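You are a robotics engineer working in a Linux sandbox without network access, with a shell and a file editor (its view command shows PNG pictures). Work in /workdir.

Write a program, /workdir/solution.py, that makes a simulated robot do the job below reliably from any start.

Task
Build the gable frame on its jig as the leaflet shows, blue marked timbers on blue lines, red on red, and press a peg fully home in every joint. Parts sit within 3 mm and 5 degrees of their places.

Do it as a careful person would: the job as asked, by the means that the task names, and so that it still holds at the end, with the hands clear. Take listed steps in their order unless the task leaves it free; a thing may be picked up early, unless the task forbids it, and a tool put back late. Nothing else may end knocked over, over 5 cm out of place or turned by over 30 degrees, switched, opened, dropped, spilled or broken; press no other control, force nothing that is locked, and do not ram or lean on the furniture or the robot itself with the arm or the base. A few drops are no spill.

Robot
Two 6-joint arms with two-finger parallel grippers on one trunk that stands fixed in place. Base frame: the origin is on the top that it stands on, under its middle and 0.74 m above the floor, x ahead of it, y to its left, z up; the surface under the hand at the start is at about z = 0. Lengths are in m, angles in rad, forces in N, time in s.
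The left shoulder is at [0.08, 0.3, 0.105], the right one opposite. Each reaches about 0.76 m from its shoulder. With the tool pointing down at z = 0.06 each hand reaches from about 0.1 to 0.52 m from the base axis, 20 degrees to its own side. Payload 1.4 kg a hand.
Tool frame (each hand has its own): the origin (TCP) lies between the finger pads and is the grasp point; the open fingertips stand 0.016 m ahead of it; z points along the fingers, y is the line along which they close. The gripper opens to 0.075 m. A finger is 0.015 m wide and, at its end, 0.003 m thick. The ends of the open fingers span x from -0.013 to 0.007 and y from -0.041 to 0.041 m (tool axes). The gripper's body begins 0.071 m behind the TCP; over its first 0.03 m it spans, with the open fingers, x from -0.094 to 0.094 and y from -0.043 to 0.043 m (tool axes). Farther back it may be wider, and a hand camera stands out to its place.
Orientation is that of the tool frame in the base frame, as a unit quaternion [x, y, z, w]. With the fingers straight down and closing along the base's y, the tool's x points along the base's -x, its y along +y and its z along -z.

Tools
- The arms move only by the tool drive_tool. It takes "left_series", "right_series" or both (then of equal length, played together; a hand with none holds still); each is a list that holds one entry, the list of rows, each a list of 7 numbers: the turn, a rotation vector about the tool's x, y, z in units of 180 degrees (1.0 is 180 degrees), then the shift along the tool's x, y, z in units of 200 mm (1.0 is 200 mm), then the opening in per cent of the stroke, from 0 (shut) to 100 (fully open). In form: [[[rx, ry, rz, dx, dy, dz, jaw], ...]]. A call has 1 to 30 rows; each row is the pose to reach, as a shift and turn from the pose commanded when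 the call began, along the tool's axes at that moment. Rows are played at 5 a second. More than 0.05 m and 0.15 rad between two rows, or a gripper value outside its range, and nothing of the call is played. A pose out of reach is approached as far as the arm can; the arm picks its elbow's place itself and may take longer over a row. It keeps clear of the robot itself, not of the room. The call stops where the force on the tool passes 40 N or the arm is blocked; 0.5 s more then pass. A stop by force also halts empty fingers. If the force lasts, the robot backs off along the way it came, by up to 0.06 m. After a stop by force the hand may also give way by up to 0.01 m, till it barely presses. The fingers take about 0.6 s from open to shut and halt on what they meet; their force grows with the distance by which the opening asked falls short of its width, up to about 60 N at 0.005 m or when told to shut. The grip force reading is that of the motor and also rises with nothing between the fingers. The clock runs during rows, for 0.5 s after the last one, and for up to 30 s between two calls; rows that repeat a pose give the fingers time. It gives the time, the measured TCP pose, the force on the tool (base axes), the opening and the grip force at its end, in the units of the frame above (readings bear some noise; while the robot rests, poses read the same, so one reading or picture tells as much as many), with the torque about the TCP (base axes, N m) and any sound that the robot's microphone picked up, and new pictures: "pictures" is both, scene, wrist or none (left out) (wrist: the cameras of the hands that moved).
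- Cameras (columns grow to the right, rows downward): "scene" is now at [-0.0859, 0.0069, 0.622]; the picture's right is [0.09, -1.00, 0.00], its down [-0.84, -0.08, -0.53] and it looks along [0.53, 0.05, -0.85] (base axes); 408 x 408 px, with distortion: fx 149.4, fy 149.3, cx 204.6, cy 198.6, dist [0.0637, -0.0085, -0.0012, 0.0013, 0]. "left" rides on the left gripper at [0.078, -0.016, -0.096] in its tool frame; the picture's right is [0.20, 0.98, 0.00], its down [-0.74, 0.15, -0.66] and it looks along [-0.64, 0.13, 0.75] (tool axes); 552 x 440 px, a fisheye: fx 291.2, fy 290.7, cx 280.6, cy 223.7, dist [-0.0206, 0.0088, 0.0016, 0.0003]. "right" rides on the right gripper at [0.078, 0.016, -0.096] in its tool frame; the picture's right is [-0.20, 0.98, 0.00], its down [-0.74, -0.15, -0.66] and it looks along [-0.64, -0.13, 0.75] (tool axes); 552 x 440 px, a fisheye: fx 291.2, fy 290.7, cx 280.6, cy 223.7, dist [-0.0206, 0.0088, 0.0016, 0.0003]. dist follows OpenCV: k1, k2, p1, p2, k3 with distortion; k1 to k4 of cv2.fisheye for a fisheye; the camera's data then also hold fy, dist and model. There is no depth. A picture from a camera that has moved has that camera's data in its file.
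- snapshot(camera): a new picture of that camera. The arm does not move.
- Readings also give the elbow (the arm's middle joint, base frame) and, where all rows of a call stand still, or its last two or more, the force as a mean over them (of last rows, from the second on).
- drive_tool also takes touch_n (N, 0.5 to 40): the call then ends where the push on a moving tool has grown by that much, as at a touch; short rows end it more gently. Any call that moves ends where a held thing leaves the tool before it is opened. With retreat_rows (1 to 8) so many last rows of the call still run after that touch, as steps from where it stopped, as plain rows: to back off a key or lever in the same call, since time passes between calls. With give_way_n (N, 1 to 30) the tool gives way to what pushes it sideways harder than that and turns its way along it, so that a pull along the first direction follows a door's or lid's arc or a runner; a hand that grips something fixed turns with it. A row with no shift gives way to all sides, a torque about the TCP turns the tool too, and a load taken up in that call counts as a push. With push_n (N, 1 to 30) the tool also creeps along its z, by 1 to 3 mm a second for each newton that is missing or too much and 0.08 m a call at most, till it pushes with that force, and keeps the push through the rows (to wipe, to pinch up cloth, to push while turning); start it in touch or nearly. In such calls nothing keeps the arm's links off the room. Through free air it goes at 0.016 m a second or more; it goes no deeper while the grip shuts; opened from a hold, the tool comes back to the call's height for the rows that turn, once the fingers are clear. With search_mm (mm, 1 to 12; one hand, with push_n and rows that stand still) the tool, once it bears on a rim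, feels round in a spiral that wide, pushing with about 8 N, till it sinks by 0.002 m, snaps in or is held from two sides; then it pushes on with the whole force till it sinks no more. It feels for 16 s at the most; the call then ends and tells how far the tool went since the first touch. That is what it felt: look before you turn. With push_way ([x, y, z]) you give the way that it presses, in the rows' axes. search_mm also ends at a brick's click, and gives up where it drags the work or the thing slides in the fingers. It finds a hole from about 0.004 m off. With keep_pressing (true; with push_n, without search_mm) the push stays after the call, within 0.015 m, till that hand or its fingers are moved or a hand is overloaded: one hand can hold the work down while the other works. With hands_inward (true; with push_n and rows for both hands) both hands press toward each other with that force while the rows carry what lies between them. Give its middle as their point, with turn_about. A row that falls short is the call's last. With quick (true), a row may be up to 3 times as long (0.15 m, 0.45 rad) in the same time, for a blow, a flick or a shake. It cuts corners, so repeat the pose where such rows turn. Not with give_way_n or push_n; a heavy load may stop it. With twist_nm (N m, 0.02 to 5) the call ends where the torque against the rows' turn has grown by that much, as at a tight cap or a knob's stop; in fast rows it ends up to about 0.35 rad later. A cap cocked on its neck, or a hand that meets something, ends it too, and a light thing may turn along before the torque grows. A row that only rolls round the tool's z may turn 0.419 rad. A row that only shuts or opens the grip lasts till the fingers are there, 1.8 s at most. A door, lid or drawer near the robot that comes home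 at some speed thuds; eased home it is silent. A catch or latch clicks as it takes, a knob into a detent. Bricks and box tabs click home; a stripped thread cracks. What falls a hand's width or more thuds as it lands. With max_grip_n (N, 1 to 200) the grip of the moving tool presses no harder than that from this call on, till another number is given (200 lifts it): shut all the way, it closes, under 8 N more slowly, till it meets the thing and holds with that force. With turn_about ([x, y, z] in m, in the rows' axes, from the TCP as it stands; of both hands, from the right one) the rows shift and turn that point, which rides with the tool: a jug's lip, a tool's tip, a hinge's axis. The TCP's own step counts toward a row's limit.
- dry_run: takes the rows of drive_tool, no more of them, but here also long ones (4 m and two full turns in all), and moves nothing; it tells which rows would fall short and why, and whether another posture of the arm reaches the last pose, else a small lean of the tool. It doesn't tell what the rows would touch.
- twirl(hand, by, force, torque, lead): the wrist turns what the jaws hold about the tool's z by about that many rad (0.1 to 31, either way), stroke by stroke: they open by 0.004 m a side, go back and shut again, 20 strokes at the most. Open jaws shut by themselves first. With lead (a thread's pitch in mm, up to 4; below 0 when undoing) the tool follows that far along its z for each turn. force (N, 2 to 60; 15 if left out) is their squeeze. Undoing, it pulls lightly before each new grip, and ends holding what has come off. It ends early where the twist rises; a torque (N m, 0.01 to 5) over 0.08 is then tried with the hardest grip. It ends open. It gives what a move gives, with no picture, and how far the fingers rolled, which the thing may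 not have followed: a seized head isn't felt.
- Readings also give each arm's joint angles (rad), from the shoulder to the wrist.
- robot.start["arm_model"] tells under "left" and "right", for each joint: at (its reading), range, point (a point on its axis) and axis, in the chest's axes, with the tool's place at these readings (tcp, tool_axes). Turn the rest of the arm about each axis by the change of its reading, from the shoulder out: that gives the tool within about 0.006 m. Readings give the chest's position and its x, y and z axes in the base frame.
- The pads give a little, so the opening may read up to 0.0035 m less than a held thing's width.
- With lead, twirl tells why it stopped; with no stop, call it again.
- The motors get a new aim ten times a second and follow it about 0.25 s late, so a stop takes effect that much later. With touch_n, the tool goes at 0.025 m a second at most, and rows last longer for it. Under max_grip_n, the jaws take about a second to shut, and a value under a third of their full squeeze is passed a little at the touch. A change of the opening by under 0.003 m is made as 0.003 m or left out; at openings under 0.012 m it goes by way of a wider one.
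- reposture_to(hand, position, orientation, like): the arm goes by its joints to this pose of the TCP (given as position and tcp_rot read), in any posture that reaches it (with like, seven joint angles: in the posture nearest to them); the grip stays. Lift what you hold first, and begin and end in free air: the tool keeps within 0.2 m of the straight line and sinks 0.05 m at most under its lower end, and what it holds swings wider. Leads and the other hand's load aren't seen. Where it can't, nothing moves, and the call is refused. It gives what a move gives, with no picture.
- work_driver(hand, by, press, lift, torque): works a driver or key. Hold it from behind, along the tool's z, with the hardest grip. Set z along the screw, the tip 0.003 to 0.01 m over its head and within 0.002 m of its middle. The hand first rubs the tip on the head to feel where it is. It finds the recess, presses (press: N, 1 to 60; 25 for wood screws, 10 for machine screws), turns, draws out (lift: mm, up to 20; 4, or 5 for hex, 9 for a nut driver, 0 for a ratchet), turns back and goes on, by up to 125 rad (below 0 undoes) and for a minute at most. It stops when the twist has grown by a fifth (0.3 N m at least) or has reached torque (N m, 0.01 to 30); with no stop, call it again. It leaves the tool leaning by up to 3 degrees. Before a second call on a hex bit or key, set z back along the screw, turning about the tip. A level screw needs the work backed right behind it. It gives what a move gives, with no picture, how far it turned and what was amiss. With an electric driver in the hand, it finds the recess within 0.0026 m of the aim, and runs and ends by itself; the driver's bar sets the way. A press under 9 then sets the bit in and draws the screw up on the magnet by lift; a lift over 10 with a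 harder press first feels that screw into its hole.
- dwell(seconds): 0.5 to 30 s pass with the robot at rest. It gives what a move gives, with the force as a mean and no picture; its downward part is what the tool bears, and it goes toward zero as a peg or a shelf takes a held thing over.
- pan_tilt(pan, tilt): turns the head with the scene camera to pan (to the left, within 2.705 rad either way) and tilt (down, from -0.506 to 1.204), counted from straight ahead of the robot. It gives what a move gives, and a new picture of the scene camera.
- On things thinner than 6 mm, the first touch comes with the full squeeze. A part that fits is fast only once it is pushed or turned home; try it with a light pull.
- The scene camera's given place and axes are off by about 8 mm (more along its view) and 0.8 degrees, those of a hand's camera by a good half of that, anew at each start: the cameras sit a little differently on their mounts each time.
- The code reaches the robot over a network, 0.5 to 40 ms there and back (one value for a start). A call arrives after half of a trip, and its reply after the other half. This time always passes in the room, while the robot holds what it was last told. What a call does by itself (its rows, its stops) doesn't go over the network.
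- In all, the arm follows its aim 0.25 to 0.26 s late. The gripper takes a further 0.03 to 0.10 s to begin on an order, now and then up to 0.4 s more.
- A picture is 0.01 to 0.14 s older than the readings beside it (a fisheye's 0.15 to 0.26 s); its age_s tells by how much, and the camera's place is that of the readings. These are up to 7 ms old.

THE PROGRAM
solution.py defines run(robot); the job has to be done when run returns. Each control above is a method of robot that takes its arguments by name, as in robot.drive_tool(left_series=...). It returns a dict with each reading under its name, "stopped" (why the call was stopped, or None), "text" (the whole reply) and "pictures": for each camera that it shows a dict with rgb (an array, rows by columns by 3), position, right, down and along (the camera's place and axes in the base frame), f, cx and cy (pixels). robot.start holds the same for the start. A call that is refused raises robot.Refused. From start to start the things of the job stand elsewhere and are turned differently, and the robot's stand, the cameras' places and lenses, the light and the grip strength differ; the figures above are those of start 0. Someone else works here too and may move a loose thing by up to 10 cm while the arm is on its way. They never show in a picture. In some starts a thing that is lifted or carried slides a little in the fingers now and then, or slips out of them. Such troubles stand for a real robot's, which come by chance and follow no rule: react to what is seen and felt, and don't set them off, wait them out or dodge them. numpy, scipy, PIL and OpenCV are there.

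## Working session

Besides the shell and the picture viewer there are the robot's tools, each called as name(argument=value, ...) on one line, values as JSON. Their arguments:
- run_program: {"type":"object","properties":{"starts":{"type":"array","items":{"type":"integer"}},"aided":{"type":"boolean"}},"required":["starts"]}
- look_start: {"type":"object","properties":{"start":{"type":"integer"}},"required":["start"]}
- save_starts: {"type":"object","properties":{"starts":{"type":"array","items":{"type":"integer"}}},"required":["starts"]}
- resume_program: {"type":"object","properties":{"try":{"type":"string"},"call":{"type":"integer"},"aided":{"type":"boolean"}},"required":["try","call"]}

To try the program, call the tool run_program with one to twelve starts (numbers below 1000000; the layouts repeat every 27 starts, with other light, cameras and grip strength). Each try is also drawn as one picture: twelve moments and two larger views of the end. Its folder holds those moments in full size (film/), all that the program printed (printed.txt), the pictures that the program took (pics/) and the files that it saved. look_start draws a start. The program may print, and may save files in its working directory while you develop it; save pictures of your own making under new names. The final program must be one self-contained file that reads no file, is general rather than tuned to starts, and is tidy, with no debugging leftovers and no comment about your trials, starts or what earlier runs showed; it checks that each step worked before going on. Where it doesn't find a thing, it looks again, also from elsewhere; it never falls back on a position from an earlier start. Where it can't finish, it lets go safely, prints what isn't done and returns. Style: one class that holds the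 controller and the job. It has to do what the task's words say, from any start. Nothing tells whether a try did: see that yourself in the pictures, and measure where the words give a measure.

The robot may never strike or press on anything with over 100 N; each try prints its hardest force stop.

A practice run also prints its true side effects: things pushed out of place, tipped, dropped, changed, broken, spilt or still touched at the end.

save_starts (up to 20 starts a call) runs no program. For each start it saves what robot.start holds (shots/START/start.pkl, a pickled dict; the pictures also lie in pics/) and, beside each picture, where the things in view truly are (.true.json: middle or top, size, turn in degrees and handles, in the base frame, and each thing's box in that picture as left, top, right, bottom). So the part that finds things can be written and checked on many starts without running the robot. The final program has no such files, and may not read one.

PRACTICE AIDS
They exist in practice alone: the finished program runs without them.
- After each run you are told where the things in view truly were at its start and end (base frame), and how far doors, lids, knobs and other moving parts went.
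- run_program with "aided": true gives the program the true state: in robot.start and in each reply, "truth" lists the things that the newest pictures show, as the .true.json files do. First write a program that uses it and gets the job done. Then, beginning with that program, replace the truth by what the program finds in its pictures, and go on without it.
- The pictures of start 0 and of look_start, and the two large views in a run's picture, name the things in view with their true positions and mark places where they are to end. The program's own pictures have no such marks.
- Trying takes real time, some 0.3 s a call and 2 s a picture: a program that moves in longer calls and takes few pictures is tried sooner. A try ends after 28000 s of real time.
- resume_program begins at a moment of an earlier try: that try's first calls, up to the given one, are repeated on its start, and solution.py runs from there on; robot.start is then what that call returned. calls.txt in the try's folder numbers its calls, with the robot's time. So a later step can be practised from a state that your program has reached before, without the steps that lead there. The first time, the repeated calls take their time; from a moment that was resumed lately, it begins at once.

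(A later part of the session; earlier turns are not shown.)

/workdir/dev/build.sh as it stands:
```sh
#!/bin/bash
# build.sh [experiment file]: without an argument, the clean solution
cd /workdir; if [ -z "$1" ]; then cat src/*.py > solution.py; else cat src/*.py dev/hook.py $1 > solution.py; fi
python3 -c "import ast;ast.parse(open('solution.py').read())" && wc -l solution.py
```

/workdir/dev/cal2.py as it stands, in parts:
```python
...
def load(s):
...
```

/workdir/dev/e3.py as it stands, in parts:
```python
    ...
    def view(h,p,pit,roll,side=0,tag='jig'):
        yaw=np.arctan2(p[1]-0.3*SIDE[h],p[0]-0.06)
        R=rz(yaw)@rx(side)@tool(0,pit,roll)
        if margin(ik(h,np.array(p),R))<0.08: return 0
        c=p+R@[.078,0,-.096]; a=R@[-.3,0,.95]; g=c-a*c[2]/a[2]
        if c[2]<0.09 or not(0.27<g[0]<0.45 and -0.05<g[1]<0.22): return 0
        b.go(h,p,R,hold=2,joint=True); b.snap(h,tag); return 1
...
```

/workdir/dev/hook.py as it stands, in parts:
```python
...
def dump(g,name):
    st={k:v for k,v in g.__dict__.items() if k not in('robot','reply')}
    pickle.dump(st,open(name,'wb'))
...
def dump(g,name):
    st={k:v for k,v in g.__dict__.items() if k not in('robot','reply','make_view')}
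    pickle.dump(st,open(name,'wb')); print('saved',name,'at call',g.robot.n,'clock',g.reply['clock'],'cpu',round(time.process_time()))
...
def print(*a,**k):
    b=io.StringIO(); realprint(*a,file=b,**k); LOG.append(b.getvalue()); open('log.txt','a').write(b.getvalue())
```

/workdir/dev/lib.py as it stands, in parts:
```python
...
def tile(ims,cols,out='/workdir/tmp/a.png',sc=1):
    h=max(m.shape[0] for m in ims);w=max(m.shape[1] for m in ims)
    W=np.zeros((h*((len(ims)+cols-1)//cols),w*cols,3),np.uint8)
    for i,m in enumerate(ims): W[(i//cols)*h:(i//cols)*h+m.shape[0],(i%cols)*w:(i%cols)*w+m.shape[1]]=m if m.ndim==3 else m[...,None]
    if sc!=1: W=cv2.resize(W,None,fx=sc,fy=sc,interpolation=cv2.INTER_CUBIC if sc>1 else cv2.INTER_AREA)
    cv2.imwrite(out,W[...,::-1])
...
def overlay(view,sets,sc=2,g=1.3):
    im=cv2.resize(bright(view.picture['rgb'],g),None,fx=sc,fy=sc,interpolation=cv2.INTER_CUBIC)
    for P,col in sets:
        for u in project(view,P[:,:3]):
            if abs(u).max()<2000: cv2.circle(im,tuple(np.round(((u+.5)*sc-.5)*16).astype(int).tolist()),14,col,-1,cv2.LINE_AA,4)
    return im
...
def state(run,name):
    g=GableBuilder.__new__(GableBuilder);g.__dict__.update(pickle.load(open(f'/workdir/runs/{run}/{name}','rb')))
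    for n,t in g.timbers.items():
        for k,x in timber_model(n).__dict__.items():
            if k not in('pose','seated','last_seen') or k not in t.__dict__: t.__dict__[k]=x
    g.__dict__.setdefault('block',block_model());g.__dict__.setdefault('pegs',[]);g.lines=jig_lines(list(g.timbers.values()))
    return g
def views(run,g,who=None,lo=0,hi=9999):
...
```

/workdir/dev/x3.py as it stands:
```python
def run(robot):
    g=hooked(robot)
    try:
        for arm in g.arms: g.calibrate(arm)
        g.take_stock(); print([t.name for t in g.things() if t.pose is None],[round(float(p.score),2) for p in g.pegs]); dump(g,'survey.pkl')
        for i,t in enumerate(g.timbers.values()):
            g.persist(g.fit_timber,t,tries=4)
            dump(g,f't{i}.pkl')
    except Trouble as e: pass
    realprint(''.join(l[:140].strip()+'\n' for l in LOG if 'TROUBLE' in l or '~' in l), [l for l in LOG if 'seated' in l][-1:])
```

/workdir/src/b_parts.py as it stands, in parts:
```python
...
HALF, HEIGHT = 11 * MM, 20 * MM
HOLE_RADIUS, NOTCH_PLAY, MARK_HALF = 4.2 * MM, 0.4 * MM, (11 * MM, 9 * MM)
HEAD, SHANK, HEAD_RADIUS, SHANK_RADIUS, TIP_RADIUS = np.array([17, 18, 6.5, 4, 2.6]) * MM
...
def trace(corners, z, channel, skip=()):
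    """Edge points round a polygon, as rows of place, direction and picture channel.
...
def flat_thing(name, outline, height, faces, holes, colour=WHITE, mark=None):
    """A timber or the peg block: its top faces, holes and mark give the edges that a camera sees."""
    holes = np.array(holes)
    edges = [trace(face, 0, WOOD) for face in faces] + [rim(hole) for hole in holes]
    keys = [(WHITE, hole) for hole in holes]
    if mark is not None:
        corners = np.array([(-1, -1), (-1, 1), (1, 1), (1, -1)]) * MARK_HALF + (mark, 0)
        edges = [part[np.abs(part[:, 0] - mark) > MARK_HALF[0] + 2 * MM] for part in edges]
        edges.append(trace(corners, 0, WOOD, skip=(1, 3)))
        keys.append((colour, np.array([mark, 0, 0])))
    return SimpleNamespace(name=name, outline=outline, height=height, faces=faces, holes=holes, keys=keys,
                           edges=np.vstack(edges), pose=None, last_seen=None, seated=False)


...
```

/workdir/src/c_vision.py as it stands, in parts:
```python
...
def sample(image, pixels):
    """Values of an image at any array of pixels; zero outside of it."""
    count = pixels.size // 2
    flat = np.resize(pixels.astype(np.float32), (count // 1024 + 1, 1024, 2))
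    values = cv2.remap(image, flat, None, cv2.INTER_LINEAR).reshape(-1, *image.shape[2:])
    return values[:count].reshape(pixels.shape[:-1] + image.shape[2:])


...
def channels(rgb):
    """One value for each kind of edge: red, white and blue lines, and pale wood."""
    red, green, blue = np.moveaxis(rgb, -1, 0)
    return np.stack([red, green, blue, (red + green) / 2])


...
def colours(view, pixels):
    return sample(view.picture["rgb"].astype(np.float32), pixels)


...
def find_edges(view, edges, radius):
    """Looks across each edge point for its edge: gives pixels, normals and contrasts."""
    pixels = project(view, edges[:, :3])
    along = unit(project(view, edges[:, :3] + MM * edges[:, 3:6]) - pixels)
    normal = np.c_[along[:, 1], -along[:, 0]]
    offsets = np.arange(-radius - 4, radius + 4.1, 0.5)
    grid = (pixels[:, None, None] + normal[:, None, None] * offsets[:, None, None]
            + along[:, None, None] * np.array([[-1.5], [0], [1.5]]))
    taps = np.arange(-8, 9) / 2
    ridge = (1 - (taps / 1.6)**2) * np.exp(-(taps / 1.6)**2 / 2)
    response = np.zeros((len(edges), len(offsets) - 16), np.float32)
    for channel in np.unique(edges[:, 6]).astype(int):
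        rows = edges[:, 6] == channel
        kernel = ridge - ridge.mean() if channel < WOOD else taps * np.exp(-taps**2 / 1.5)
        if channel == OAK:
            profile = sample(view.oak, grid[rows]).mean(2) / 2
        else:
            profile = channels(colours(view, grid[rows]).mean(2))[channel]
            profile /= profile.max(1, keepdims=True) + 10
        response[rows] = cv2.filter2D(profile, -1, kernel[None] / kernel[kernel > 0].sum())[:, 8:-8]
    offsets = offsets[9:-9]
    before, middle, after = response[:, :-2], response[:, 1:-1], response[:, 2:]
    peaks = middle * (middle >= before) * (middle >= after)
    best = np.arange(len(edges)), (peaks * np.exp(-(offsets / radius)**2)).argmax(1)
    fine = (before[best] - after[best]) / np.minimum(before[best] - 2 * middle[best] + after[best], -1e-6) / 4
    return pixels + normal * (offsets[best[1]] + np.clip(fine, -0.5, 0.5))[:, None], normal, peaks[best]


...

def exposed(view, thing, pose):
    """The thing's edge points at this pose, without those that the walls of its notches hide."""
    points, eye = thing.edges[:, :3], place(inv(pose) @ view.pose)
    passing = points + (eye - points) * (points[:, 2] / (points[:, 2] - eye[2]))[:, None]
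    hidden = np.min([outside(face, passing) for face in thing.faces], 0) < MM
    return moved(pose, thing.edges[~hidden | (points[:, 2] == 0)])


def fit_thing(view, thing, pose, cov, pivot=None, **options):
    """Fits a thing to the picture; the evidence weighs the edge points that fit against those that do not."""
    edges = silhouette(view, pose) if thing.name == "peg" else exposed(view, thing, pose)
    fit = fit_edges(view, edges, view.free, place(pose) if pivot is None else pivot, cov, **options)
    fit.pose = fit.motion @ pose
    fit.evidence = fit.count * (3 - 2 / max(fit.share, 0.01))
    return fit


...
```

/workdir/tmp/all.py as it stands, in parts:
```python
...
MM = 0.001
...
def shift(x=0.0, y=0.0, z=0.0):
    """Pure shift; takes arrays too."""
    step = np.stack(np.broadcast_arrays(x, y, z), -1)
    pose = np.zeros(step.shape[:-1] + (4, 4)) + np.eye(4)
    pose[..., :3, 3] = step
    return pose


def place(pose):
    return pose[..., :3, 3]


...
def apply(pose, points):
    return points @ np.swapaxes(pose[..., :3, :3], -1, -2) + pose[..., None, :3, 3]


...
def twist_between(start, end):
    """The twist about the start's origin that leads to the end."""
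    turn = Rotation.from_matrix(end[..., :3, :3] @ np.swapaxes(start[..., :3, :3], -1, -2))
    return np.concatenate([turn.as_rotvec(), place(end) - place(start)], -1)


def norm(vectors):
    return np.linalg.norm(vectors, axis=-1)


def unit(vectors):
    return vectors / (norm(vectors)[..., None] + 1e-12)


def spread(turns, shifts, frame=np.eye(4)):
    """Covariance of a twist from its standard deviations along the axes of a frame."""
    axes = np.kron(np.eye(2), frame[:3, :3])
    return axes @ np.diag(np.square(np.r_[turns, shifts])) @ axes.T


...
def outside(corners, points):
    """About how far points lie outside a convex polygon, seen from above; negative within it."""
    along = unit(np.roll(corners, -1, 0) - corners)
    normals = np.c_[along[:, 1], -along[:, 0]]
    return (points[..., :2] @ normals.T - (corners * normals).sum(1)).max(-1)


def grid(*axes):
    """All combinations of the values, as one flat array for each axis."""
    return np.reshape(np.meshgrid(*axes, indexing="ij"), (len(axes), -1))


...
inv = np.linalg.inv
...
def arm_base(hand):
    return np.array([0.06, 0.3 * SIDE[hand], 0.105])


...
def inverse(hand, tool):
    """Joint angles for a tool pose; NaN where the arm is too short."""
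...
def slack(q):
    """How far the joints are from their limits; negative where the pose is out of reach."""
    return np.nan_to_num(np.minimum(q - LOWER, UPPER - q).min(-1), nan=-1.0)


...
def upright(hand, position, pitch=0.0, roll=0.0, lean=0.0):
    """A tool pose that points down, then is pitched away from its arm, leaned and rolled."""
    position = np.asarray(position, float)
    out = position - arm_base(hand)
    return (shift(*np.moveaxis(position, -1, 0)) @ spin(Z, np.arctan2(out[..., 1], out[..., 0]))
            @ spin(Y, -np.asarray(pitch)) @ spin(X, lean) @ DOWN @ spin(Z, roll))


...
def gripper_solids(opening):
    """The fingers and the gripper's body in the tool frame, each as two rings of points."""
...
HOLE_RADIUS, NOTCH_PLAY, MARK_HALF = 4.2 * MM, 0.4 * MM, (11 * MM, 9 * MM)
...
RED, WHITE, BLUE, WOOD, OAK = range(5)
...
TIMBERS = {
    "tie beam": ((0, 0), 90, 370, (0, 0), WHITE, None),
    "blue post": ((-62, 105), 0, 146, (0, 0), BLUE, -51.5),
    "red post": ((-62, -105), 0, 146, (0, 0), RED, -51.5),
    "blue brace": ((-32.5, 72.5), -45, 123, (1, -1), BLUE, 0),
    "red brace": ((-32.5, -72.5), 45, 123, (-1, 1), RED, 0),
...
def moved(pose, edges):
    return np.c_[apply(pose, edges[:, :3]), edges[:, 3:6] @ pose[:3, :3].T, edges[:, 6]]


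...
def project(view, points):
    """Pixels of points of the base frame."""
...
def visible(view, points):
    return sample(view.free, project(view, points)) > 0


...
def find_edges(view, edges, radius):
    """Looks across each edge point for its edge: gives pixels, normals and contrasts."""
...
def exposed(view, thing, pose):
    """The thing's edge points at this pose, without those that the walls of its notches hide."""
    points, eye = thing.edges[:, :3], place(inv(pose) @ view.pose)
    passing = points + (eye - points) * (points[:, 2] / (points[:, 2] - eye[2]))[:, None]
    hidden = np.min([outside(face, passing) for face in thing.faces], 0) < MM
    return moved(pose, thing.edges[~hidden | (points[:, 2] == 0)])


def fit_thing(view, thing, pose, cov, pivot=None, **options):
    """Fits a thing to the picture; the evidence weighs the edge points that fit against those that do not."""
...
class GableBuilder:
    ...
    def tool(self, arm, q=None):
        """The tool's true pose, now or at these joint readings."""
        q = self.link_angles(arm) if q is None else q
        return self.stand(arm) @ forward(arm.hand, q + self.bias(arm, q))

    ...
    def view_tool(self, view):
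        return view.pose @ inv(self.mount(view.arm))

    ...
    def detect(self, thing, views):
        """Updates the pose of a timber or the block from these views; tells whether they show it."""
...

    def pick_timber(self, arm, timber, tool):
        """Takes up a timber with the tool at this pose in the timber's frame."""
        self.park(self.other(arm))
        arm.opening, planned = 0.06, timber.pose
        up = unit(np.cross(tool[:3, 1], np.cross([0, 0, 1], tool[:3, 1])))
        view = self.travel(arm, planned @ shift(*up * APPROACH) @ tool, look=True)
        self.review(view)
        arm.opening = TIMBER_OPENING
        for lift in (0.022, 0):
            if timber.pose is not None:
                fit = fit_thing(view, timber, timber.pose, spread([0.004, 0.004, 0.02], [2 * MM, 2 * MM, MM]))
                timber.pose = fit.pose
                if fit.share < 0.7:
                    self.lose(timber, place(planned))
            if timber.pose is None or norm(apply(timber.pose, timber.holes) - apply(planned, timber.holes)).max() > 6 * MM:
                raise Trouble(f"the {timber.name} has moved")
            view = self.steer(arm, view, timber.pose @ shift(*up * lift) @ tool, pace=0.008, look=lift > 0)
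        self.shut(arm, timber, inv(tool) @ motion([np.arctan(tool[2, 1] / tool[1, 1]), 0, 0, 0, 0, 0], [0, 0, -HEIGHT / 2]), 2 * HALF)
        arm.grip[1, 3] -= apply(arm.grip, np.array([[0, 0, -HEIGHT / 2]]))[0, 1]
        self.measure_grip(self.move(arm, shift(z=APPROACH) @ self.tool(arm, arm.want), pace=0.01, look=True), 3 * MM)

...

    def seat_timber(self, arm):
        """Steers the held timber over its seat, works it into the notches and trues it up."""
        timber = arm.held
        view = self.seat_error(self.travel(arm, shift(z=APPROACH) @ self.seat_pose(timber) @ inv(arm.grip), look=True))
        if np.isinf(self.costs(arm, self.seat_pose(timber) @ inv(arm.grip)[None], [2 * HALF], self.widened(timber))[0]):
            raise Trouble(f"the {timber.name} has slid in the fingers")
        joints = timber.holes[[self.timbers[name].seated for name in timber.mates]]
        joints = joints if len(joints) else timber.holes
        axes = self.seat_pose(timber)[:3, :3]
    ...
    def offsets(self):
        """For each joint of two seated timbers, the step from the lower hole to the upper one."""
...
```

View /workdir/tmp/a.png

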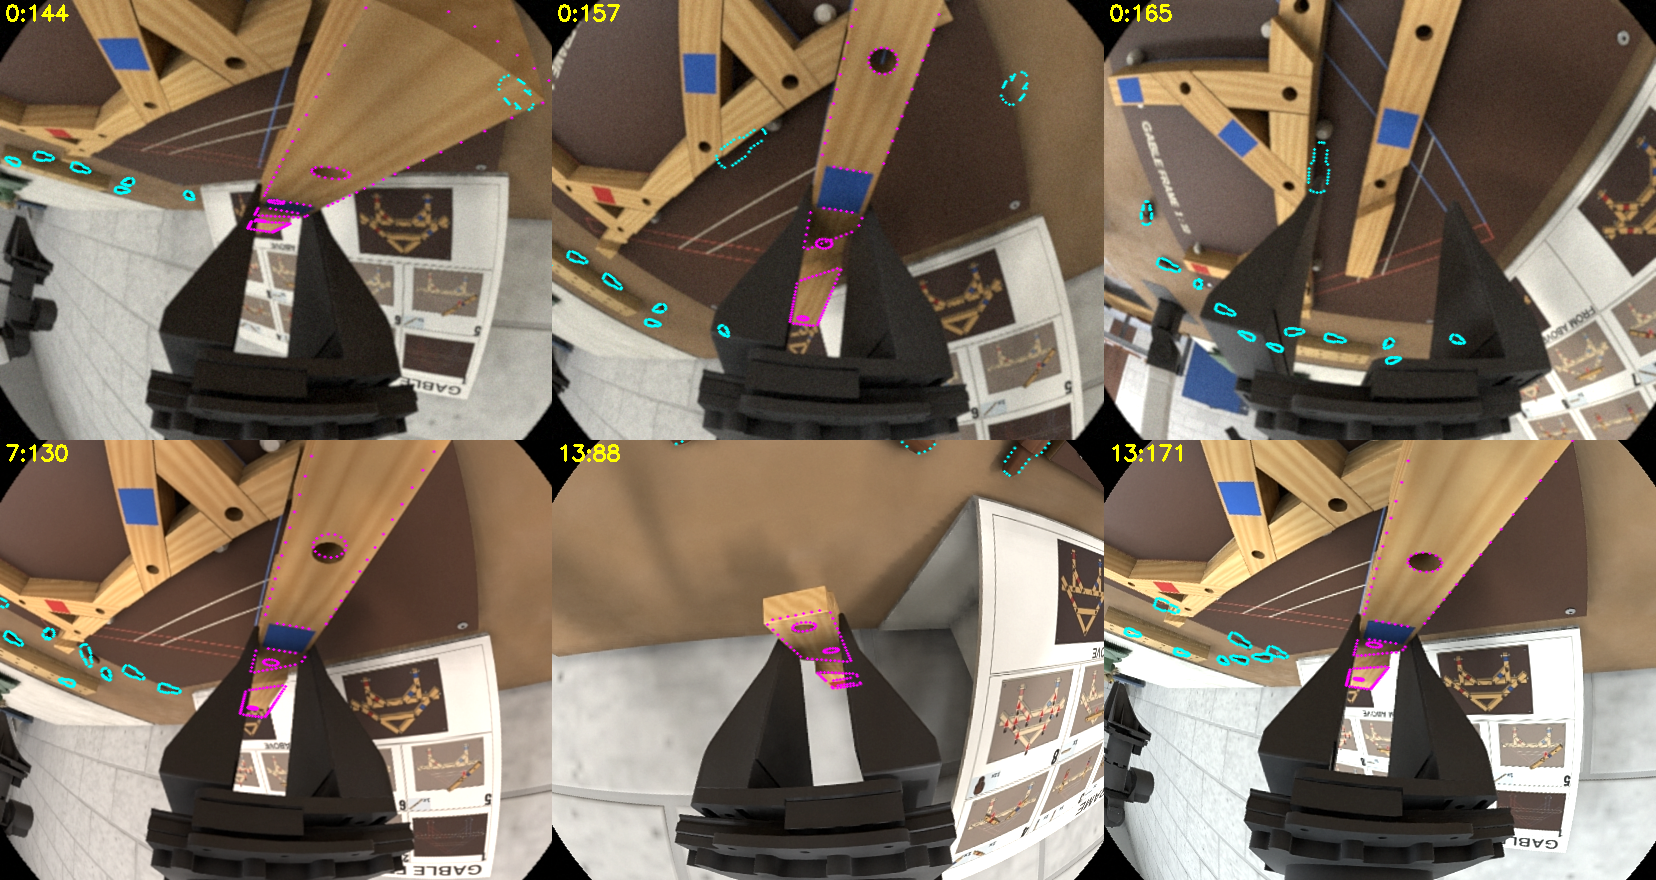

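```bash
cd /workdir && cat > tmp/t28.py <<'E'
exec(open('/workdir/dev/lib.py').read())
ims=[]
for spec in sys.argv[1:]:
    run,name,n,*what=spec.split(':');g=state(run,name+'.pkl');v=views(run,g,None,int(n),int(n))[0]
    t=g.timbers[v.held or what[0]];tool=g.view_tool(v)
    if v.held: f=fit_thing(v,t,tool@v.grip,spread([0.006,.036,0.006],[.003,.7*MM,.003],tool),place(tool))
    else:
        t.pose=None;print(g.detect(t,[v]));f=fit_thing(v,t,t.pose,spread([0.004,0.004,0.02],[2*MM,2*MM,MM]))
    E=exposed(v,t,f.pose);E=E[visible(v,E[:,:3])];px,nr,c=find_edges(v,E,2.5);ok=(c>.06)&(abs(((px-project(v,E[:,:3]))*nr).sum(1))<1)
    print(spec,f.count,round(f.share,2),twist_between(tool@v.grip,f.pose)*1e3 if v.held else '')
    ims.append(overlay(v,[(E[ok],(0,255,0)),(E[~ok&(c>.06)],(255,0,255)),(E[c<=.06],(255,0,0))],2)[:720,300:850])
tile(ims,4,sc=.8)
E
python3 tmp/t28.py 015_start0:trouble157:157 015_start7:trouble130:130 015_start13:trouble171:171 "015_start0:trouble165:165:blue rafter"
```

```text
015_start0:trouble157:157 49 0.54 [ 9.342  8.768  2.802 -0.647  0.274  0.493]
015_start7:trouble130:130 44 0.5 [38.988 37.953  5.744 -0.696  0.325 -1.503]
015_start13:trouble171:171 53 0.58 [ 6.138  5.99   5.047 -1.989  1.257  0.839]
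FalseTraceback (most recent call last):
    m, n = a.shape[-2:]
    ^^^^
ValueError: not enough values to unpack (expected 2, got 0)

During handling of the above exception, another exception occurred:

Traceback (most recent call last):
  File "/workdir/tmp/t28.py", line 8, in <module>
    t.pose=None;print(g.detect(t,[v]));f=fit_thing(v,t,t.pose,spread([0.004,0.004,0.02],[2*MM,2*MM,MM]))
                                         ~~~~~~~~~^^^^^^^^^^^^^^^^^^^^^^^^^^^^^^^^^^^^^^^^^^^^^^^^^^^^^^
  File "/workdir/tmp/all.py", line 638, in fit_thing
    edges = silhouette(view, pose) if thing.name == "peg" else exposed(view, thing, pose)
                                                               ~~~~~~~^^^^^^^^^^^^^^^^^^^
  File "/workdir/tmp/all.py", line 630, in exposed
    points, eye = thing.edges[:, :3], place(inv(pose) @ view.pose)
                                            ~~~^^^^^^
numpy.linalg.LinAlgError: 0-dimensional array given. Array must be at least two-dimensional
```

View /workdir/tmp/a.png

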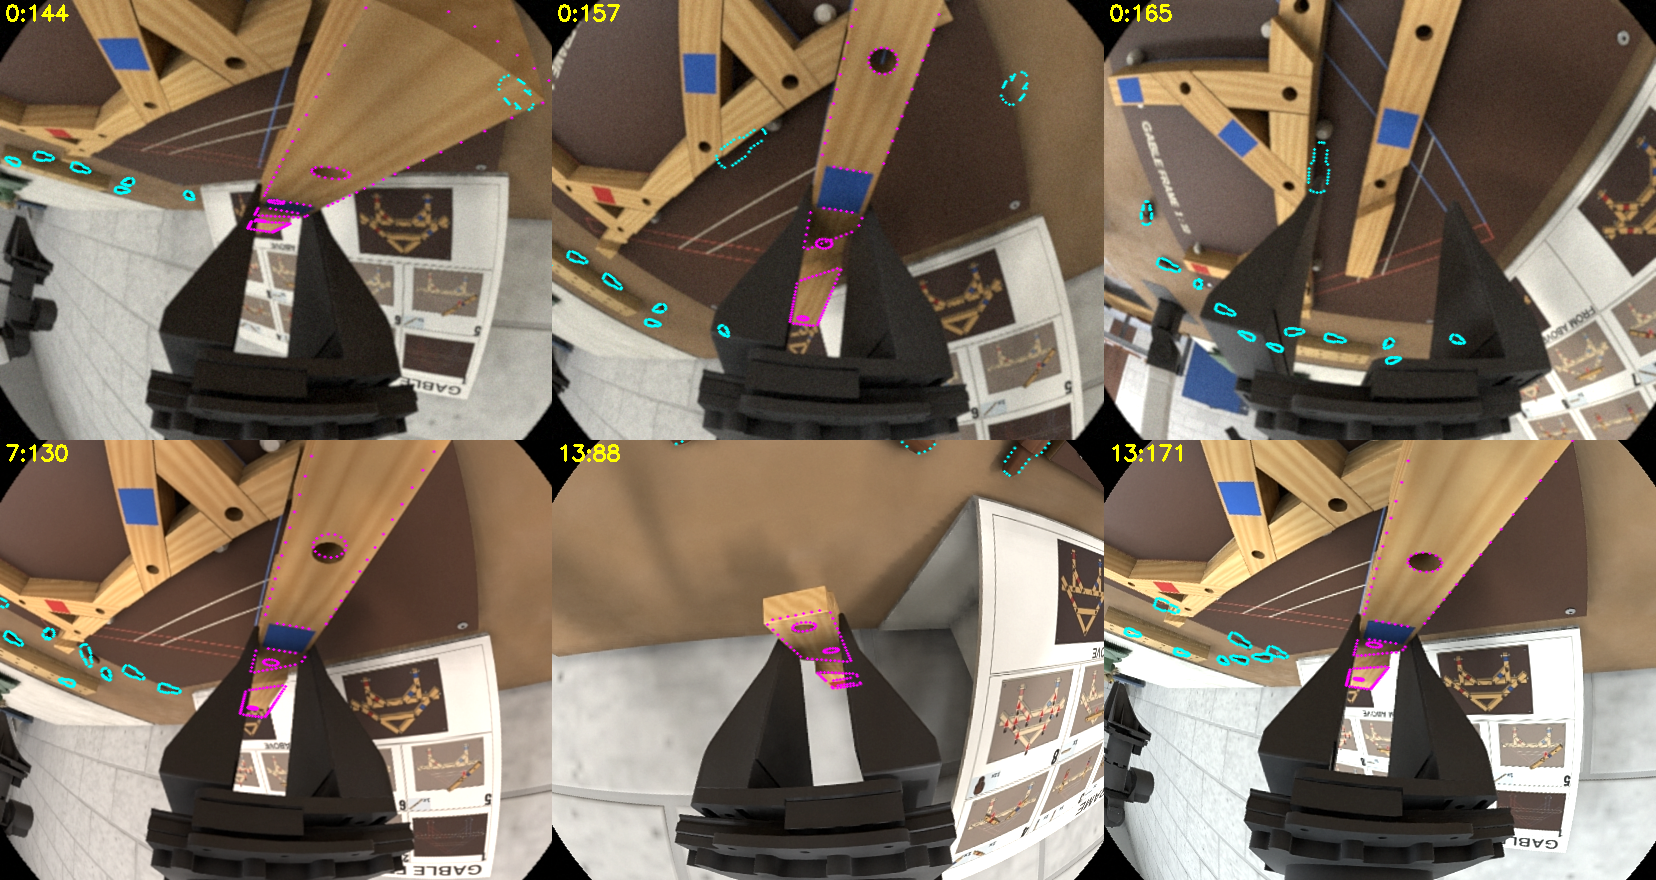

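```bash
cd /workdir && sed -i 's/t.pose=None;print(g.detect(t,\[v\]));f=fit_thing(v,t,t.pose,/v.keys=find_keys(v);P=guess_poses([v],t,BOARD_TOP);P=P[outline_score(v,t,P).argmax()];f=fit_thing(v,t,P,/' tmp/t28.py && python3 tmp/t28.py 015_start0:trouble157:157 015_start7:trouble130:130 015_start13:trouble171:171 "015_start0:trouble165:165:blue rafter"
```

```text
015_start0:trouble157:157 49 0.54 [ 9.342  8.768  2.802 -0.647  0.274  0.493]
015_start7:trouble130:130 44 0.5 [38.988 37.953  5.744 -0.696  0.325 -1.503]
015_start13:trouble171:171 53 0.58 [ 6.138  5.99   5.047 -1.989  1.257  0.839]
015_start0:trouble165:165:blue rafter 86 0.67 
```

View /workdir/tmp/a.png

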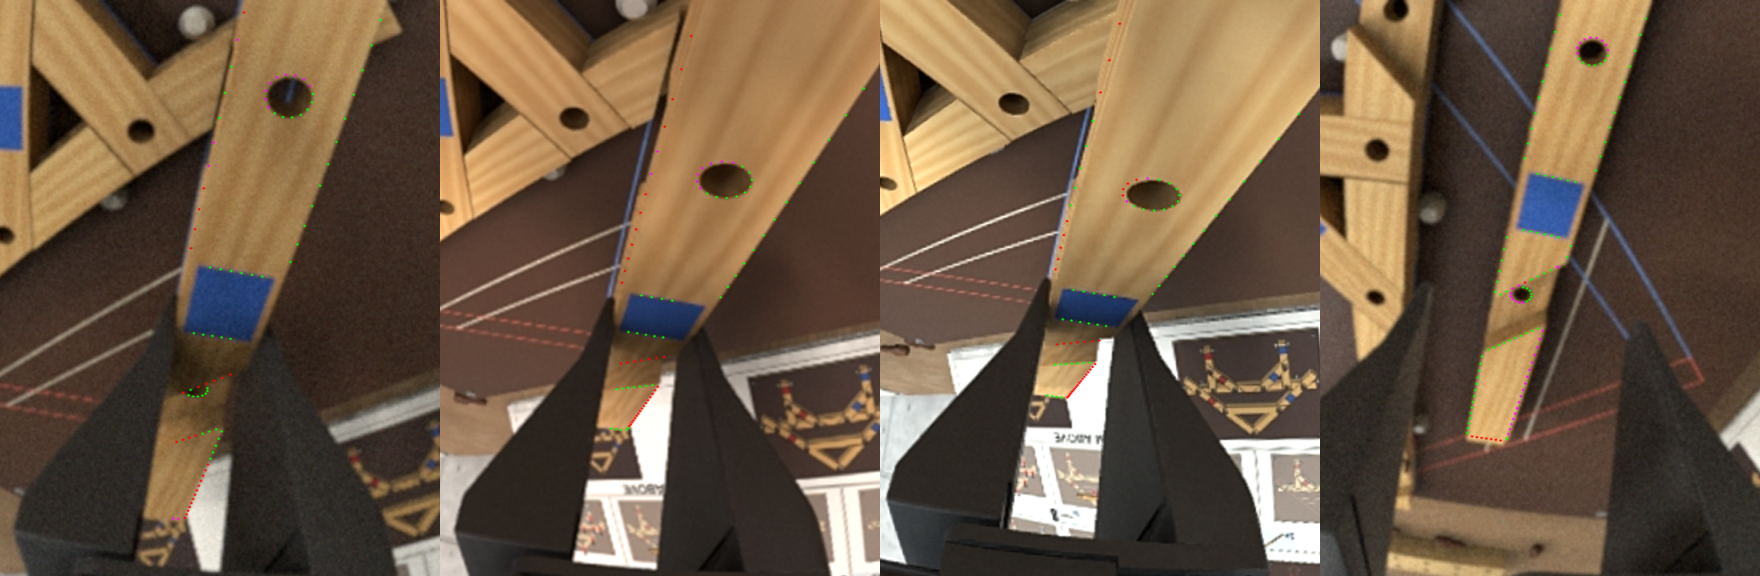

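```bash
cd /workdir && python3 - <<'E'
p='src/c_vision.py';s=open(p).read()
a=s.index("    for channel in np.unique(edges[:, 6])");b=s.index("    offsets = offsets[9:-9]")
s=s[:a]+'''    for channel in np.unique(edges[:, 6]).astype(int):
        rows = edges[:, 6] == channel
        kernel = ridge - ridge.mean() if channel < WOOD else taps * np.exp(-taps**2 / 1.5)
        if channel == OAK:
            profiles = [sample(view.oak, grid[rows]).mean(2) / 2]
        else:
            values = channels(colours(view, grid[rows]).mean(2))
            profiles = [values[channel] / (values[channel].max(1, keepdims=True) + 10)]
            profiles += [-np.maximum(values[BLUE] - 100, 0) / 400] * (channel == WOOD)  # wood before white paper
        response[rows] = np.max([cv2.filter2D(profile, -1, kernel[None] / kernel[kernel > 0].sum())
                                 for profile in profiles], 0)[:, 8:-8]
'''+s[b:]
a=s.index("def exposed(");b=s.index("def fit_thing(")
s=s[:a]+'''def exposed(view, thing, pose):
    """The thing's edge points at this pose, except those hidden in notches and those beside a sliver of a side face."""
    points, eye = thing.edges[:, :3], place(inv(pose) @ view.pose)
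    passing = points + (eye - points) * (points[:, 2] / (points[:, 2] - eye[2]))[:, None]
    hidden = (np.min([outside(face, passing) for face in thing.faces], 0) < MM) & (points[:, 2] < 0)
    facing = (np.cross(thing.edges[:, 3:6], [0, 0, 1]) * unit(eye - points)).sum(1)
    side = facing * thing.height / norm(eye - points) * view.picture["f"]
    sliver = (side > 0.7) & (side < 5) & (outside(thing.outline, points) > -0.1 * MM)
    return moved(pose, thing.edges[~hidden & ~sliver])


'''+s[b:]
open(p,'w').write(s)
E
cat > tmp/t29.py <<'E'
exec(open('/workdir/dev/lib.py').read())
import collections
R=collections.defaultdict(list);SH=collections.defaultdict(list)
names=list(TIMBERS)
def groups(t):
    E=t.edges;G=[]
    for e in E:
        d=norm(e[:3]-t.holes)
        if d.min()<HOLE_RADIUS+1e-4: G.append(('hole',int(round(t.holes[d.argmin(),0]*1e3))))
        elif abs(e[4])<.01: G.append(('side',int(np.sign(e[1]))))
        else: G.append(('cut',round(float(e[0]-e[1]*e[3]/e[4])*1e3,1)))
    return G
N=collections.defaultdict(lambda:None)
for s in (0,2,5,7,11,13):
    run=f'015_start{s}';g=state(run,'survey.pkl');last=None
    for v in views(run,g,'pick_timber')+views(run,g,'seat_timber')[::4]:
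        tool=g.view_tool(v)
        for t in ([g.timbers[v.held]] if v.held else [t for t in g.timbers.values() if norm(place(t.pose)-place(tool))<.1]):
            P=tool@v.grip if v.held else t.pose
            f=fit_thing(v,t,P,spread([0.01,.02,0.02],[.003,.003,.003]))
            if f.share<.55 or f.count<30: continue
            SH[t.name,bool(v.held)].append(f.share)
            G=groups(t);keys=sorted(set(G));cols=[(k,c) for k in keys for c in (('x','r') if k[0]=='hole' else ('n',))]
            E=exposed(v,t,f.pose);E=E[visible(v,E[:,:3])];px,nr,c=find_edges(v,E,2.5);miss=((px-project(v,E[:,:3]))*nr).sum(1)
            loc=moved(inv(f.pose),E);idx=norm(loc[:,None,:3]-t.edges[:,:3]).argmin(1)
            J=np.stack([((project(v,E[:,:3]+1e-5*f.pose[:3,k])-project(v,E[:,:3]))*nr).sum(1)/1e-2 for k in range(3)],1)  # px per mm
            A=np.c_[np.cross(loc[:,:3]*10,J),J];B=np.zeros((len(E),len(cols)));out=np.cross(loc[:,3:6],[0,0,1])
            for i,j in enumerate(idx):
                k=G[j]
                if k[0]=='hole': B[i,cols.index((k,'x'))]=J[i,0];B[i,cols.index((k,'r'))]=-J[i]@out[i]
                else: B[i,cols.index((k,'n'))]=J[i,0] if k[0]=='cut' else J[i,1]
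            w=(c>.08)/(1+(miss/.8)**2);M=np.c_[A,B];H=M.T@(M*w[:,None]);b=M.T@(w*miss);H[:6,:6]+=np.eye(6)*.01
            K=H[6:,:6]@inv(H[:6,:6]);h,bb=H[6:,6:]-K@H[:6,6:],b[6:]-K@b[:6]
            N[t.name]=(cols,h,bb) if N[t.name] is None else (cols,N[t.name][1]+h,N[t.name][2]+bb)
for n in names:
    cols,h,b=N[n];pr=np.array([3000. if c=='x' else 3 for k,c in cols]);x=np.linalg.solve(h+np.diag(pr),b)
    print(n,np.median(SH[n,False]).round(2),np.percentile(SH[n,True],[10,50]).round(2),' '.join(f'{k[0][0]}{k[1]}{c}:{d:.2f}' for (k,c),d,hh in zip(cols,x,np.diag(h)) if hh>30 and (c!='x' or abs(d)>.05)))
E
python3 tmp/t29.py
```

```text
Traceback (most recent call last):
  File "/workdir/tmp/t29.py", line 20, in <module>
    f=fit_thing(v,t,P,spread([0.01,.02,0.02],[.003,.003,.003]))
  File "/workdir/tmp/all.py", line 644, in fit_thing
    fit = fit_edges(view, edges, view.free, place(pose) if pivot is None else pivot, cov, **options)
  File "/workdir/tmp/all.py", line 538, in fit_edges
    found, normal, contrast = find_edges(view, moved(fit.motion, seen), radius)
                              ~~~~~~~~~~^^^^^^^^^^^^^^^^^^^^^^^^^^^^^^^^^^^^^^^
  File "/workdir/tmp/all.py", line 516, in find_edges
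    profiles += [-np.maximum(values[BLUE] - 100, 0) / 400] * (channel == WOOD)  # wood before white paper
                ~~~~~~~~~~~~~~~~~~~~~~~~~~~~~~~~~~~~~~~~~~~^~~~~~~~~~~~~~~~~~~
TypeError: can't multiply sequence by non-int of type 'numpy.bool'
```

```bash
cd /workdir && python3 - <<'E'
p='src/c_vision.py';s=open(p).read()
s=s.replace("""            profiles += [-np.maximum(values[BLUE] - 100, 0) / 400] * (channel == WOOD)  # wood before white paper
""","""            if channel == WOOD:  # before white paper, wood is the darker one
                profiles.append(-np.maximum(values[BLUE] - 100, 0) / 400)
""")
open(p,'w').write(s)
E
python3 tmp/t29.py
```

```text
tie beam 0.96 [0.79 0.87] c-93.6n:-0.40 c-56.1n:0.14 c-23.9n:-0.37 c23.9n:0.15 c56.1n:-0.21 c93.6n:0.22 h-40r:-0.29 h40r:-0.22 s-1n:-0.18 s1n:0.31
blue post 1.0 [0.81 0.87] c-73.0n:-0.01 c-62.5n:-0.29 c-40.5n:-0.22 c-19.1n:0.07 c13.1n:-0.22 c73.0n:-0.03 h-3r:-0.09 h62r:-0.22 s-1n:0.04 s1n:-0.05
red post 0.99 [0.83 0.9 ] c-73.0n:-0.14 c-62.5n:-0.33 c-40.5n:-0.17 c-19.1n:0.09 c13.1n:-0.17 c73.0n:0.04 h-3r:-0.05 h62r:-0.19 s-1n:-0.00 s1n:-0.09
blue brace 1.0 [0.8  0.93] c-61.5n:0.00 c-11.0n:0.24 c11.0n:0.24 c61.5n:-0.07 h-46r:-0.06 h46r:-0.22 s-1n:0.01 s1n:-0.02
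red brace 1.0 [0.8  0.88] c-61.5n:-0.12 c-11.0n:0.25 c11.0n:0.32 c61.5n:0.01 h-46r:-0.07 h46r:-0.28 s-1n:0.02 s1n:-0.04
blue rafter 0.97 [0.75 0.85] c-46.0n:0.26 c-24.0n:0.29 c-2.4n:0.34 c29.8n:-0.26 h-88r:-0.17 h14r:-0.33 s-1n:-0.10 s1n:0.11
red rafter 0.98 [0.83 0.88] c-46.0n:0.25 c-24.0n:0.37 c-2.4n:0.27 c29.8n:-0.22 h-88r:-0.16 h14r:-0.27 h124r:-0.32 s-1n:-0.08 s1n:0.15
collar beam 1.0 [0.81 0.94] c93.5n:-0.08 c93.6n:-0.05 h-78r:-0.17 h78r:-0.04 s-1n:0.03 s1n:-0.04
```

```bash
cd /workdir && python3 - <<'E'
p='src/b_parts.py';s=open(p).read()
s=s.replace("4.2 * MM, 0.4 * MM, (11","4.05 * MM, 0.25 * MM, (11").replace("edges.append(trace(corners, 0, WOOD, skip=(1, 3)))","edges.append(trace(corners, 0.25 * MM, WOOD, skip=(1, 3)))")
open(p,'w').write(s)
p='src/c_vision.py';s=open(p).read()
open(p,'w').write(s)
E
cat > dev/x5.py <<'E'
def run(robot):
    rng=np.random.default_rng(0); out=[]; hand='right'
    r=robot.start
    T0=shift(*r['right_position']);T0[:3,:3]=Rotation.from_quat(r['right_tcp_rot']).as_matrix()
    while len(out)<420:
        az=rng.uniform(-1.3,2.3); rad=rng.uniform(.07,.2); 
        base=arm_base('right')
        if len(out)>=330: base=arm_base('left'); az=rng.uniform(-1.5,-.2); rad=rng.uniform(.1,.22)
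        p=np.r_[base[:2]+rad*np.array([np.cos(az),np.sin(az)]),rng.choice([.018,.06])]
        T=upright(hand,p,rng.uniform(-.7,.5) if len(out)<330 else rng.uniform(0,.7),rng.uniform(-2,2),rng.uniform(-.4,.4))
        q=inverse(hand,T)
        if slack(q)<.03: continue
        out_=unit((p-base)*(1,1,0))
        T1=shift(*(out_*.08+(0,0,.03)))@T
        Tm=upright(hand,place(T1)*.5+place(T0)*.5,0,q[5]/2)
        S=inv(T0)@np.array([Tm,T1,T])
        rows=np.c_[Rotation.from_matrix(S[:,:3,:3]).as_rotvec()/np.pi,place(S)/.2,np.full(3,30.)]
        try: txt=robot.dry_run(right_series=[rows.tolist()])['text']
        except robot.Refused as e: txt='REFUSED '+str(e)
        out.append((T,txt))
    pickle.dump(out,open('dry.pkl','wb'))
E
dev/build.sh dev/x5.py
```

```text
1585 solution.py
```

run_program(starts=[0])

```text
start 0: the program ran to its end; ended at 8 s after 420 calls; force stops 0; side effects: none; picture: runs/016_start0/film.png
truly, at the start (base frame, m): tie beam middle [0.402, 0.338, 0.01], turned 1.0 degrees; collar beam middle [0.293, 0.577, 0.01], turned -66.0 degrees; blue marked post middle [0.234, 0.447, 0.01], turned 0.0 degrees; blue marked brace middle [0.398, -0.404, 0.01], turned -6.0 degrees; blue marked rafter middle [0.437, -0.159, 0.01], turned 2.0 degrees; red marked post middle [0.397, -0.206, 0.01], turned -1.0 degrees; red marked brace middle [0.483, 0.461, 0.01], turned 1.0 degrees; red marked rafter middle [0.374, 0.398, 0.01], turned 1.0 degrees; oak peg middle [0.229, -0.351, 0.007], turned 133.0 degrees; oak peg middle [0.182, 0.027, 0.007], turned 62.0 degrees; oak peg middle [0.345, -0.253, 0.007], turned 35.0 degrees; oak peg middle [0.417, -0.257, 0.007], turned -13.0 degrees; oak peg middle [0.207, -0.117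, 0.011], turned 170.0 degrees; oak peg middle [0.628, -0.206, 0.007], turned -38.0 degrees; oak peg middle [0.285, -0.402, 0.007], turned 139.0 degrees; oak peg middle [0.512, -0.256, 0.007], turned -92.0 degrees
truly, at the end (base frame, m): tie beam middle [0.402, 0.338, 0.01], turned 1.0 degrees; collar beam middle [0.293, 0.577, 0.01], turned -66.0 degrees; blue marked post middle [0.234, 0.447, 0.01], turned 0.0 degrees; blue marked brace middle [0.398, -0.404, 0.01], turned -6.0 degrees; blue marked rafter middle [0.437, -0.159, 0.01], turned 2.0 degrees; red marked post middle [0.397, -0.206, 0.01], turned -1.0 degrees; red marked brace middle [0.483, 0.461, 0.01], turned 1.0 degrees; red marked rafter middle [0.374, 0.398, 0.01], turned 1.0 degrees; oak peg middle [0.229, -0.351, 0.007], turned 133.0 degrees; oak peg middle [0.182, 0.027, 0.007], turned 62.0 degrees; oak peg middle [0.345, -0.253, 0.007], turned 35.0 degrees; oak peg middle [0.417, -0.257, 0.007], turned -13.0 degrees; oak peg middle [0.207, -0.117, 0.011], turned 170.0 degrees; oak peg middle [0.628, -0.206, 0.007], turned -38.0 degrees; oak peg middle [0.285, -0.402, 0.007], turned 139.0 degrees; oak peg middle [0.512, -0.256, 0.007], turned -92.0 degrees
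```

```bash
cd /workdir && cat > tmp/t30.py <<'E'
exec(open('/workdir/dev/lib.py').read())
import re,collections
D=pickle.load(open('runs/016_start0/dry.pkl','rb'))
C=collections.Counter(re.sub(r'[-\d.]+','#',t)[:230] for T,t in D)
for k,n in C.most_common(6): print(n,k)
g=state('015_start0','survey.pkl');arm=g.right
hull=np.vstack(gripper_solids(.022));cam=place(arm.mount)
rows=[]
for i,(T,t) in enumerate(D):
    if 'REFUSED' in t: continue
    b=arm_base('right' if i<330 else 'left')[:2]
    P=apply(T,hull);body=P[:24];fing=P[24:];c=apply(T,cam[None])[0]
    bad=bool(re.search(r'row 3',t))and 'meet' in t
    rows.append((i>=330,bad,norm(body[:,:2]-b).min(),norm(fing[:,:2]-b).min(),norm(c[:2]-b),c[2],*inverse('right',T)))
R=np.array(rows,float)
for other in (0,1):
    S=R[R[:,0]==other];print('other',other,len(S),S[:,1].sum())
    best=[]
    for rb in np.arange(.02,.14,.005):
      for rf in np.arange(.02,.14,.005):
        for rc in np.arange(.02,.16,.005):
            pred=(S[:,2]<rb)|(S[:,3]<rf)|(S[:,4]<rc);best.append(((pred&(S[:,1]==0)).sum()+4*(~pred&(S[:,1]==1)).sum(),rb,rf,rc,(pred&(S[:,1]==0)).sum(),(~pred&(S[:,1]==1)).sum()))
    print(np.array(sorted(best)[:3]))
    _,rb,rf,rc,*_=sorted(best)[0];pred=(S[:,2]<rb)|(S[:,3]<rf)|(S[:,4]<rc);print(S[~pred&(S[:,1]==1)][:8])
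E
python3 tmp/t30.py
```

```text
167 every row is in reach
71 right hand would fall short: row # (row #: the arm would meet the robot's body; short by # m and # rad; no clear posture reaches the last pose from here)
57 right hand would fall short: row # (row #: the arm would meet the robot's body; short by # m and # rad; no clear posture reaches the last pose from here; it does with the tool turned by [#, #, #] rad about the base axes)
20 right hand would fall short: row #, # (row #: the arm would meet the robot's body; short by # m and # rad; no clear posture reaches the last pose from here)
19 right hand would fall short: row # (row #: joint # at its end (# is at the shoulder); short by # m and # rad; another posture of the arm reaches the last pose)
17 right hand would fall short: row #, # (row #: the arm would meet the robot's body; short by # m and # rad; no clear posture reaches the last pose from here; it does with the tool turned by [#, #, #] rad about the base axes)
other 0 330 116.0
[[64.     0.08   0.02   0.08  28.     9.   ]
 [64.     0.08   0.025  0.08  28.     9.   ]
 [64.     0.08   0.03   0.08  28.     9.   ]]
[[ 0.     1.     0.108  0.084  0.177  0.115  0.567  0.31   2.3    1.275  0.05   0.926]
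 [ 0.     1.     0.099  0.103  0.172  0.133  0.735 -0.1    2.492  1.036  0.231  0.982]
 [ 0.     1.     0.136  0.123  0.115  0.161  1.634  0.033  2.189  1.301 -0.233  0.442]
 [ 0.     1.     0.115  0.132  0.146  0.124  1.816 -0.245  2.587  0.733 -0.391 -0.947]
 [ 0.     1.     0.086  0.09   0.17   0.133 -0.992 -0.463  2.419  1.253 -0.256  1.414]
 [ 0.     1.     0.089  0.077  0.158  0.087 -1.175  0.056  2.386  1.244 -0.262  1.207]
 [ 0.     1.     0.108  0.087  0.182  0.076 -0.735  0.174  2.305  1.309 -0.261  1.364]
 [ 0.     1.     0.083  0.083  0.195  0.108  1.143 -0.275  2.54   1.15   0.019  1.555]]
other 1 90 29.0
[[27.     0.1    0.02   0.08  15.     3.   ]
 [27.     0.1    0.02   0.085 15.     3.   ]
 [27.     0.1    0.025  0.08  15.     3.   ]]
[[ 1.     1.     0.146  0.161  0.275  0.09   1.536  0.163  2.029  0.28  -0.23   0.658]
 [ 1.     1.     0.108  0.134  0.261  0.135  1.531  0.577  1.321  1.155 -0.231  0.658]
 [ 1.     1.     0.121  0.142  0.255  0.099  1.573  0.342  1.718  0.662 -0.399  0.752]]
```

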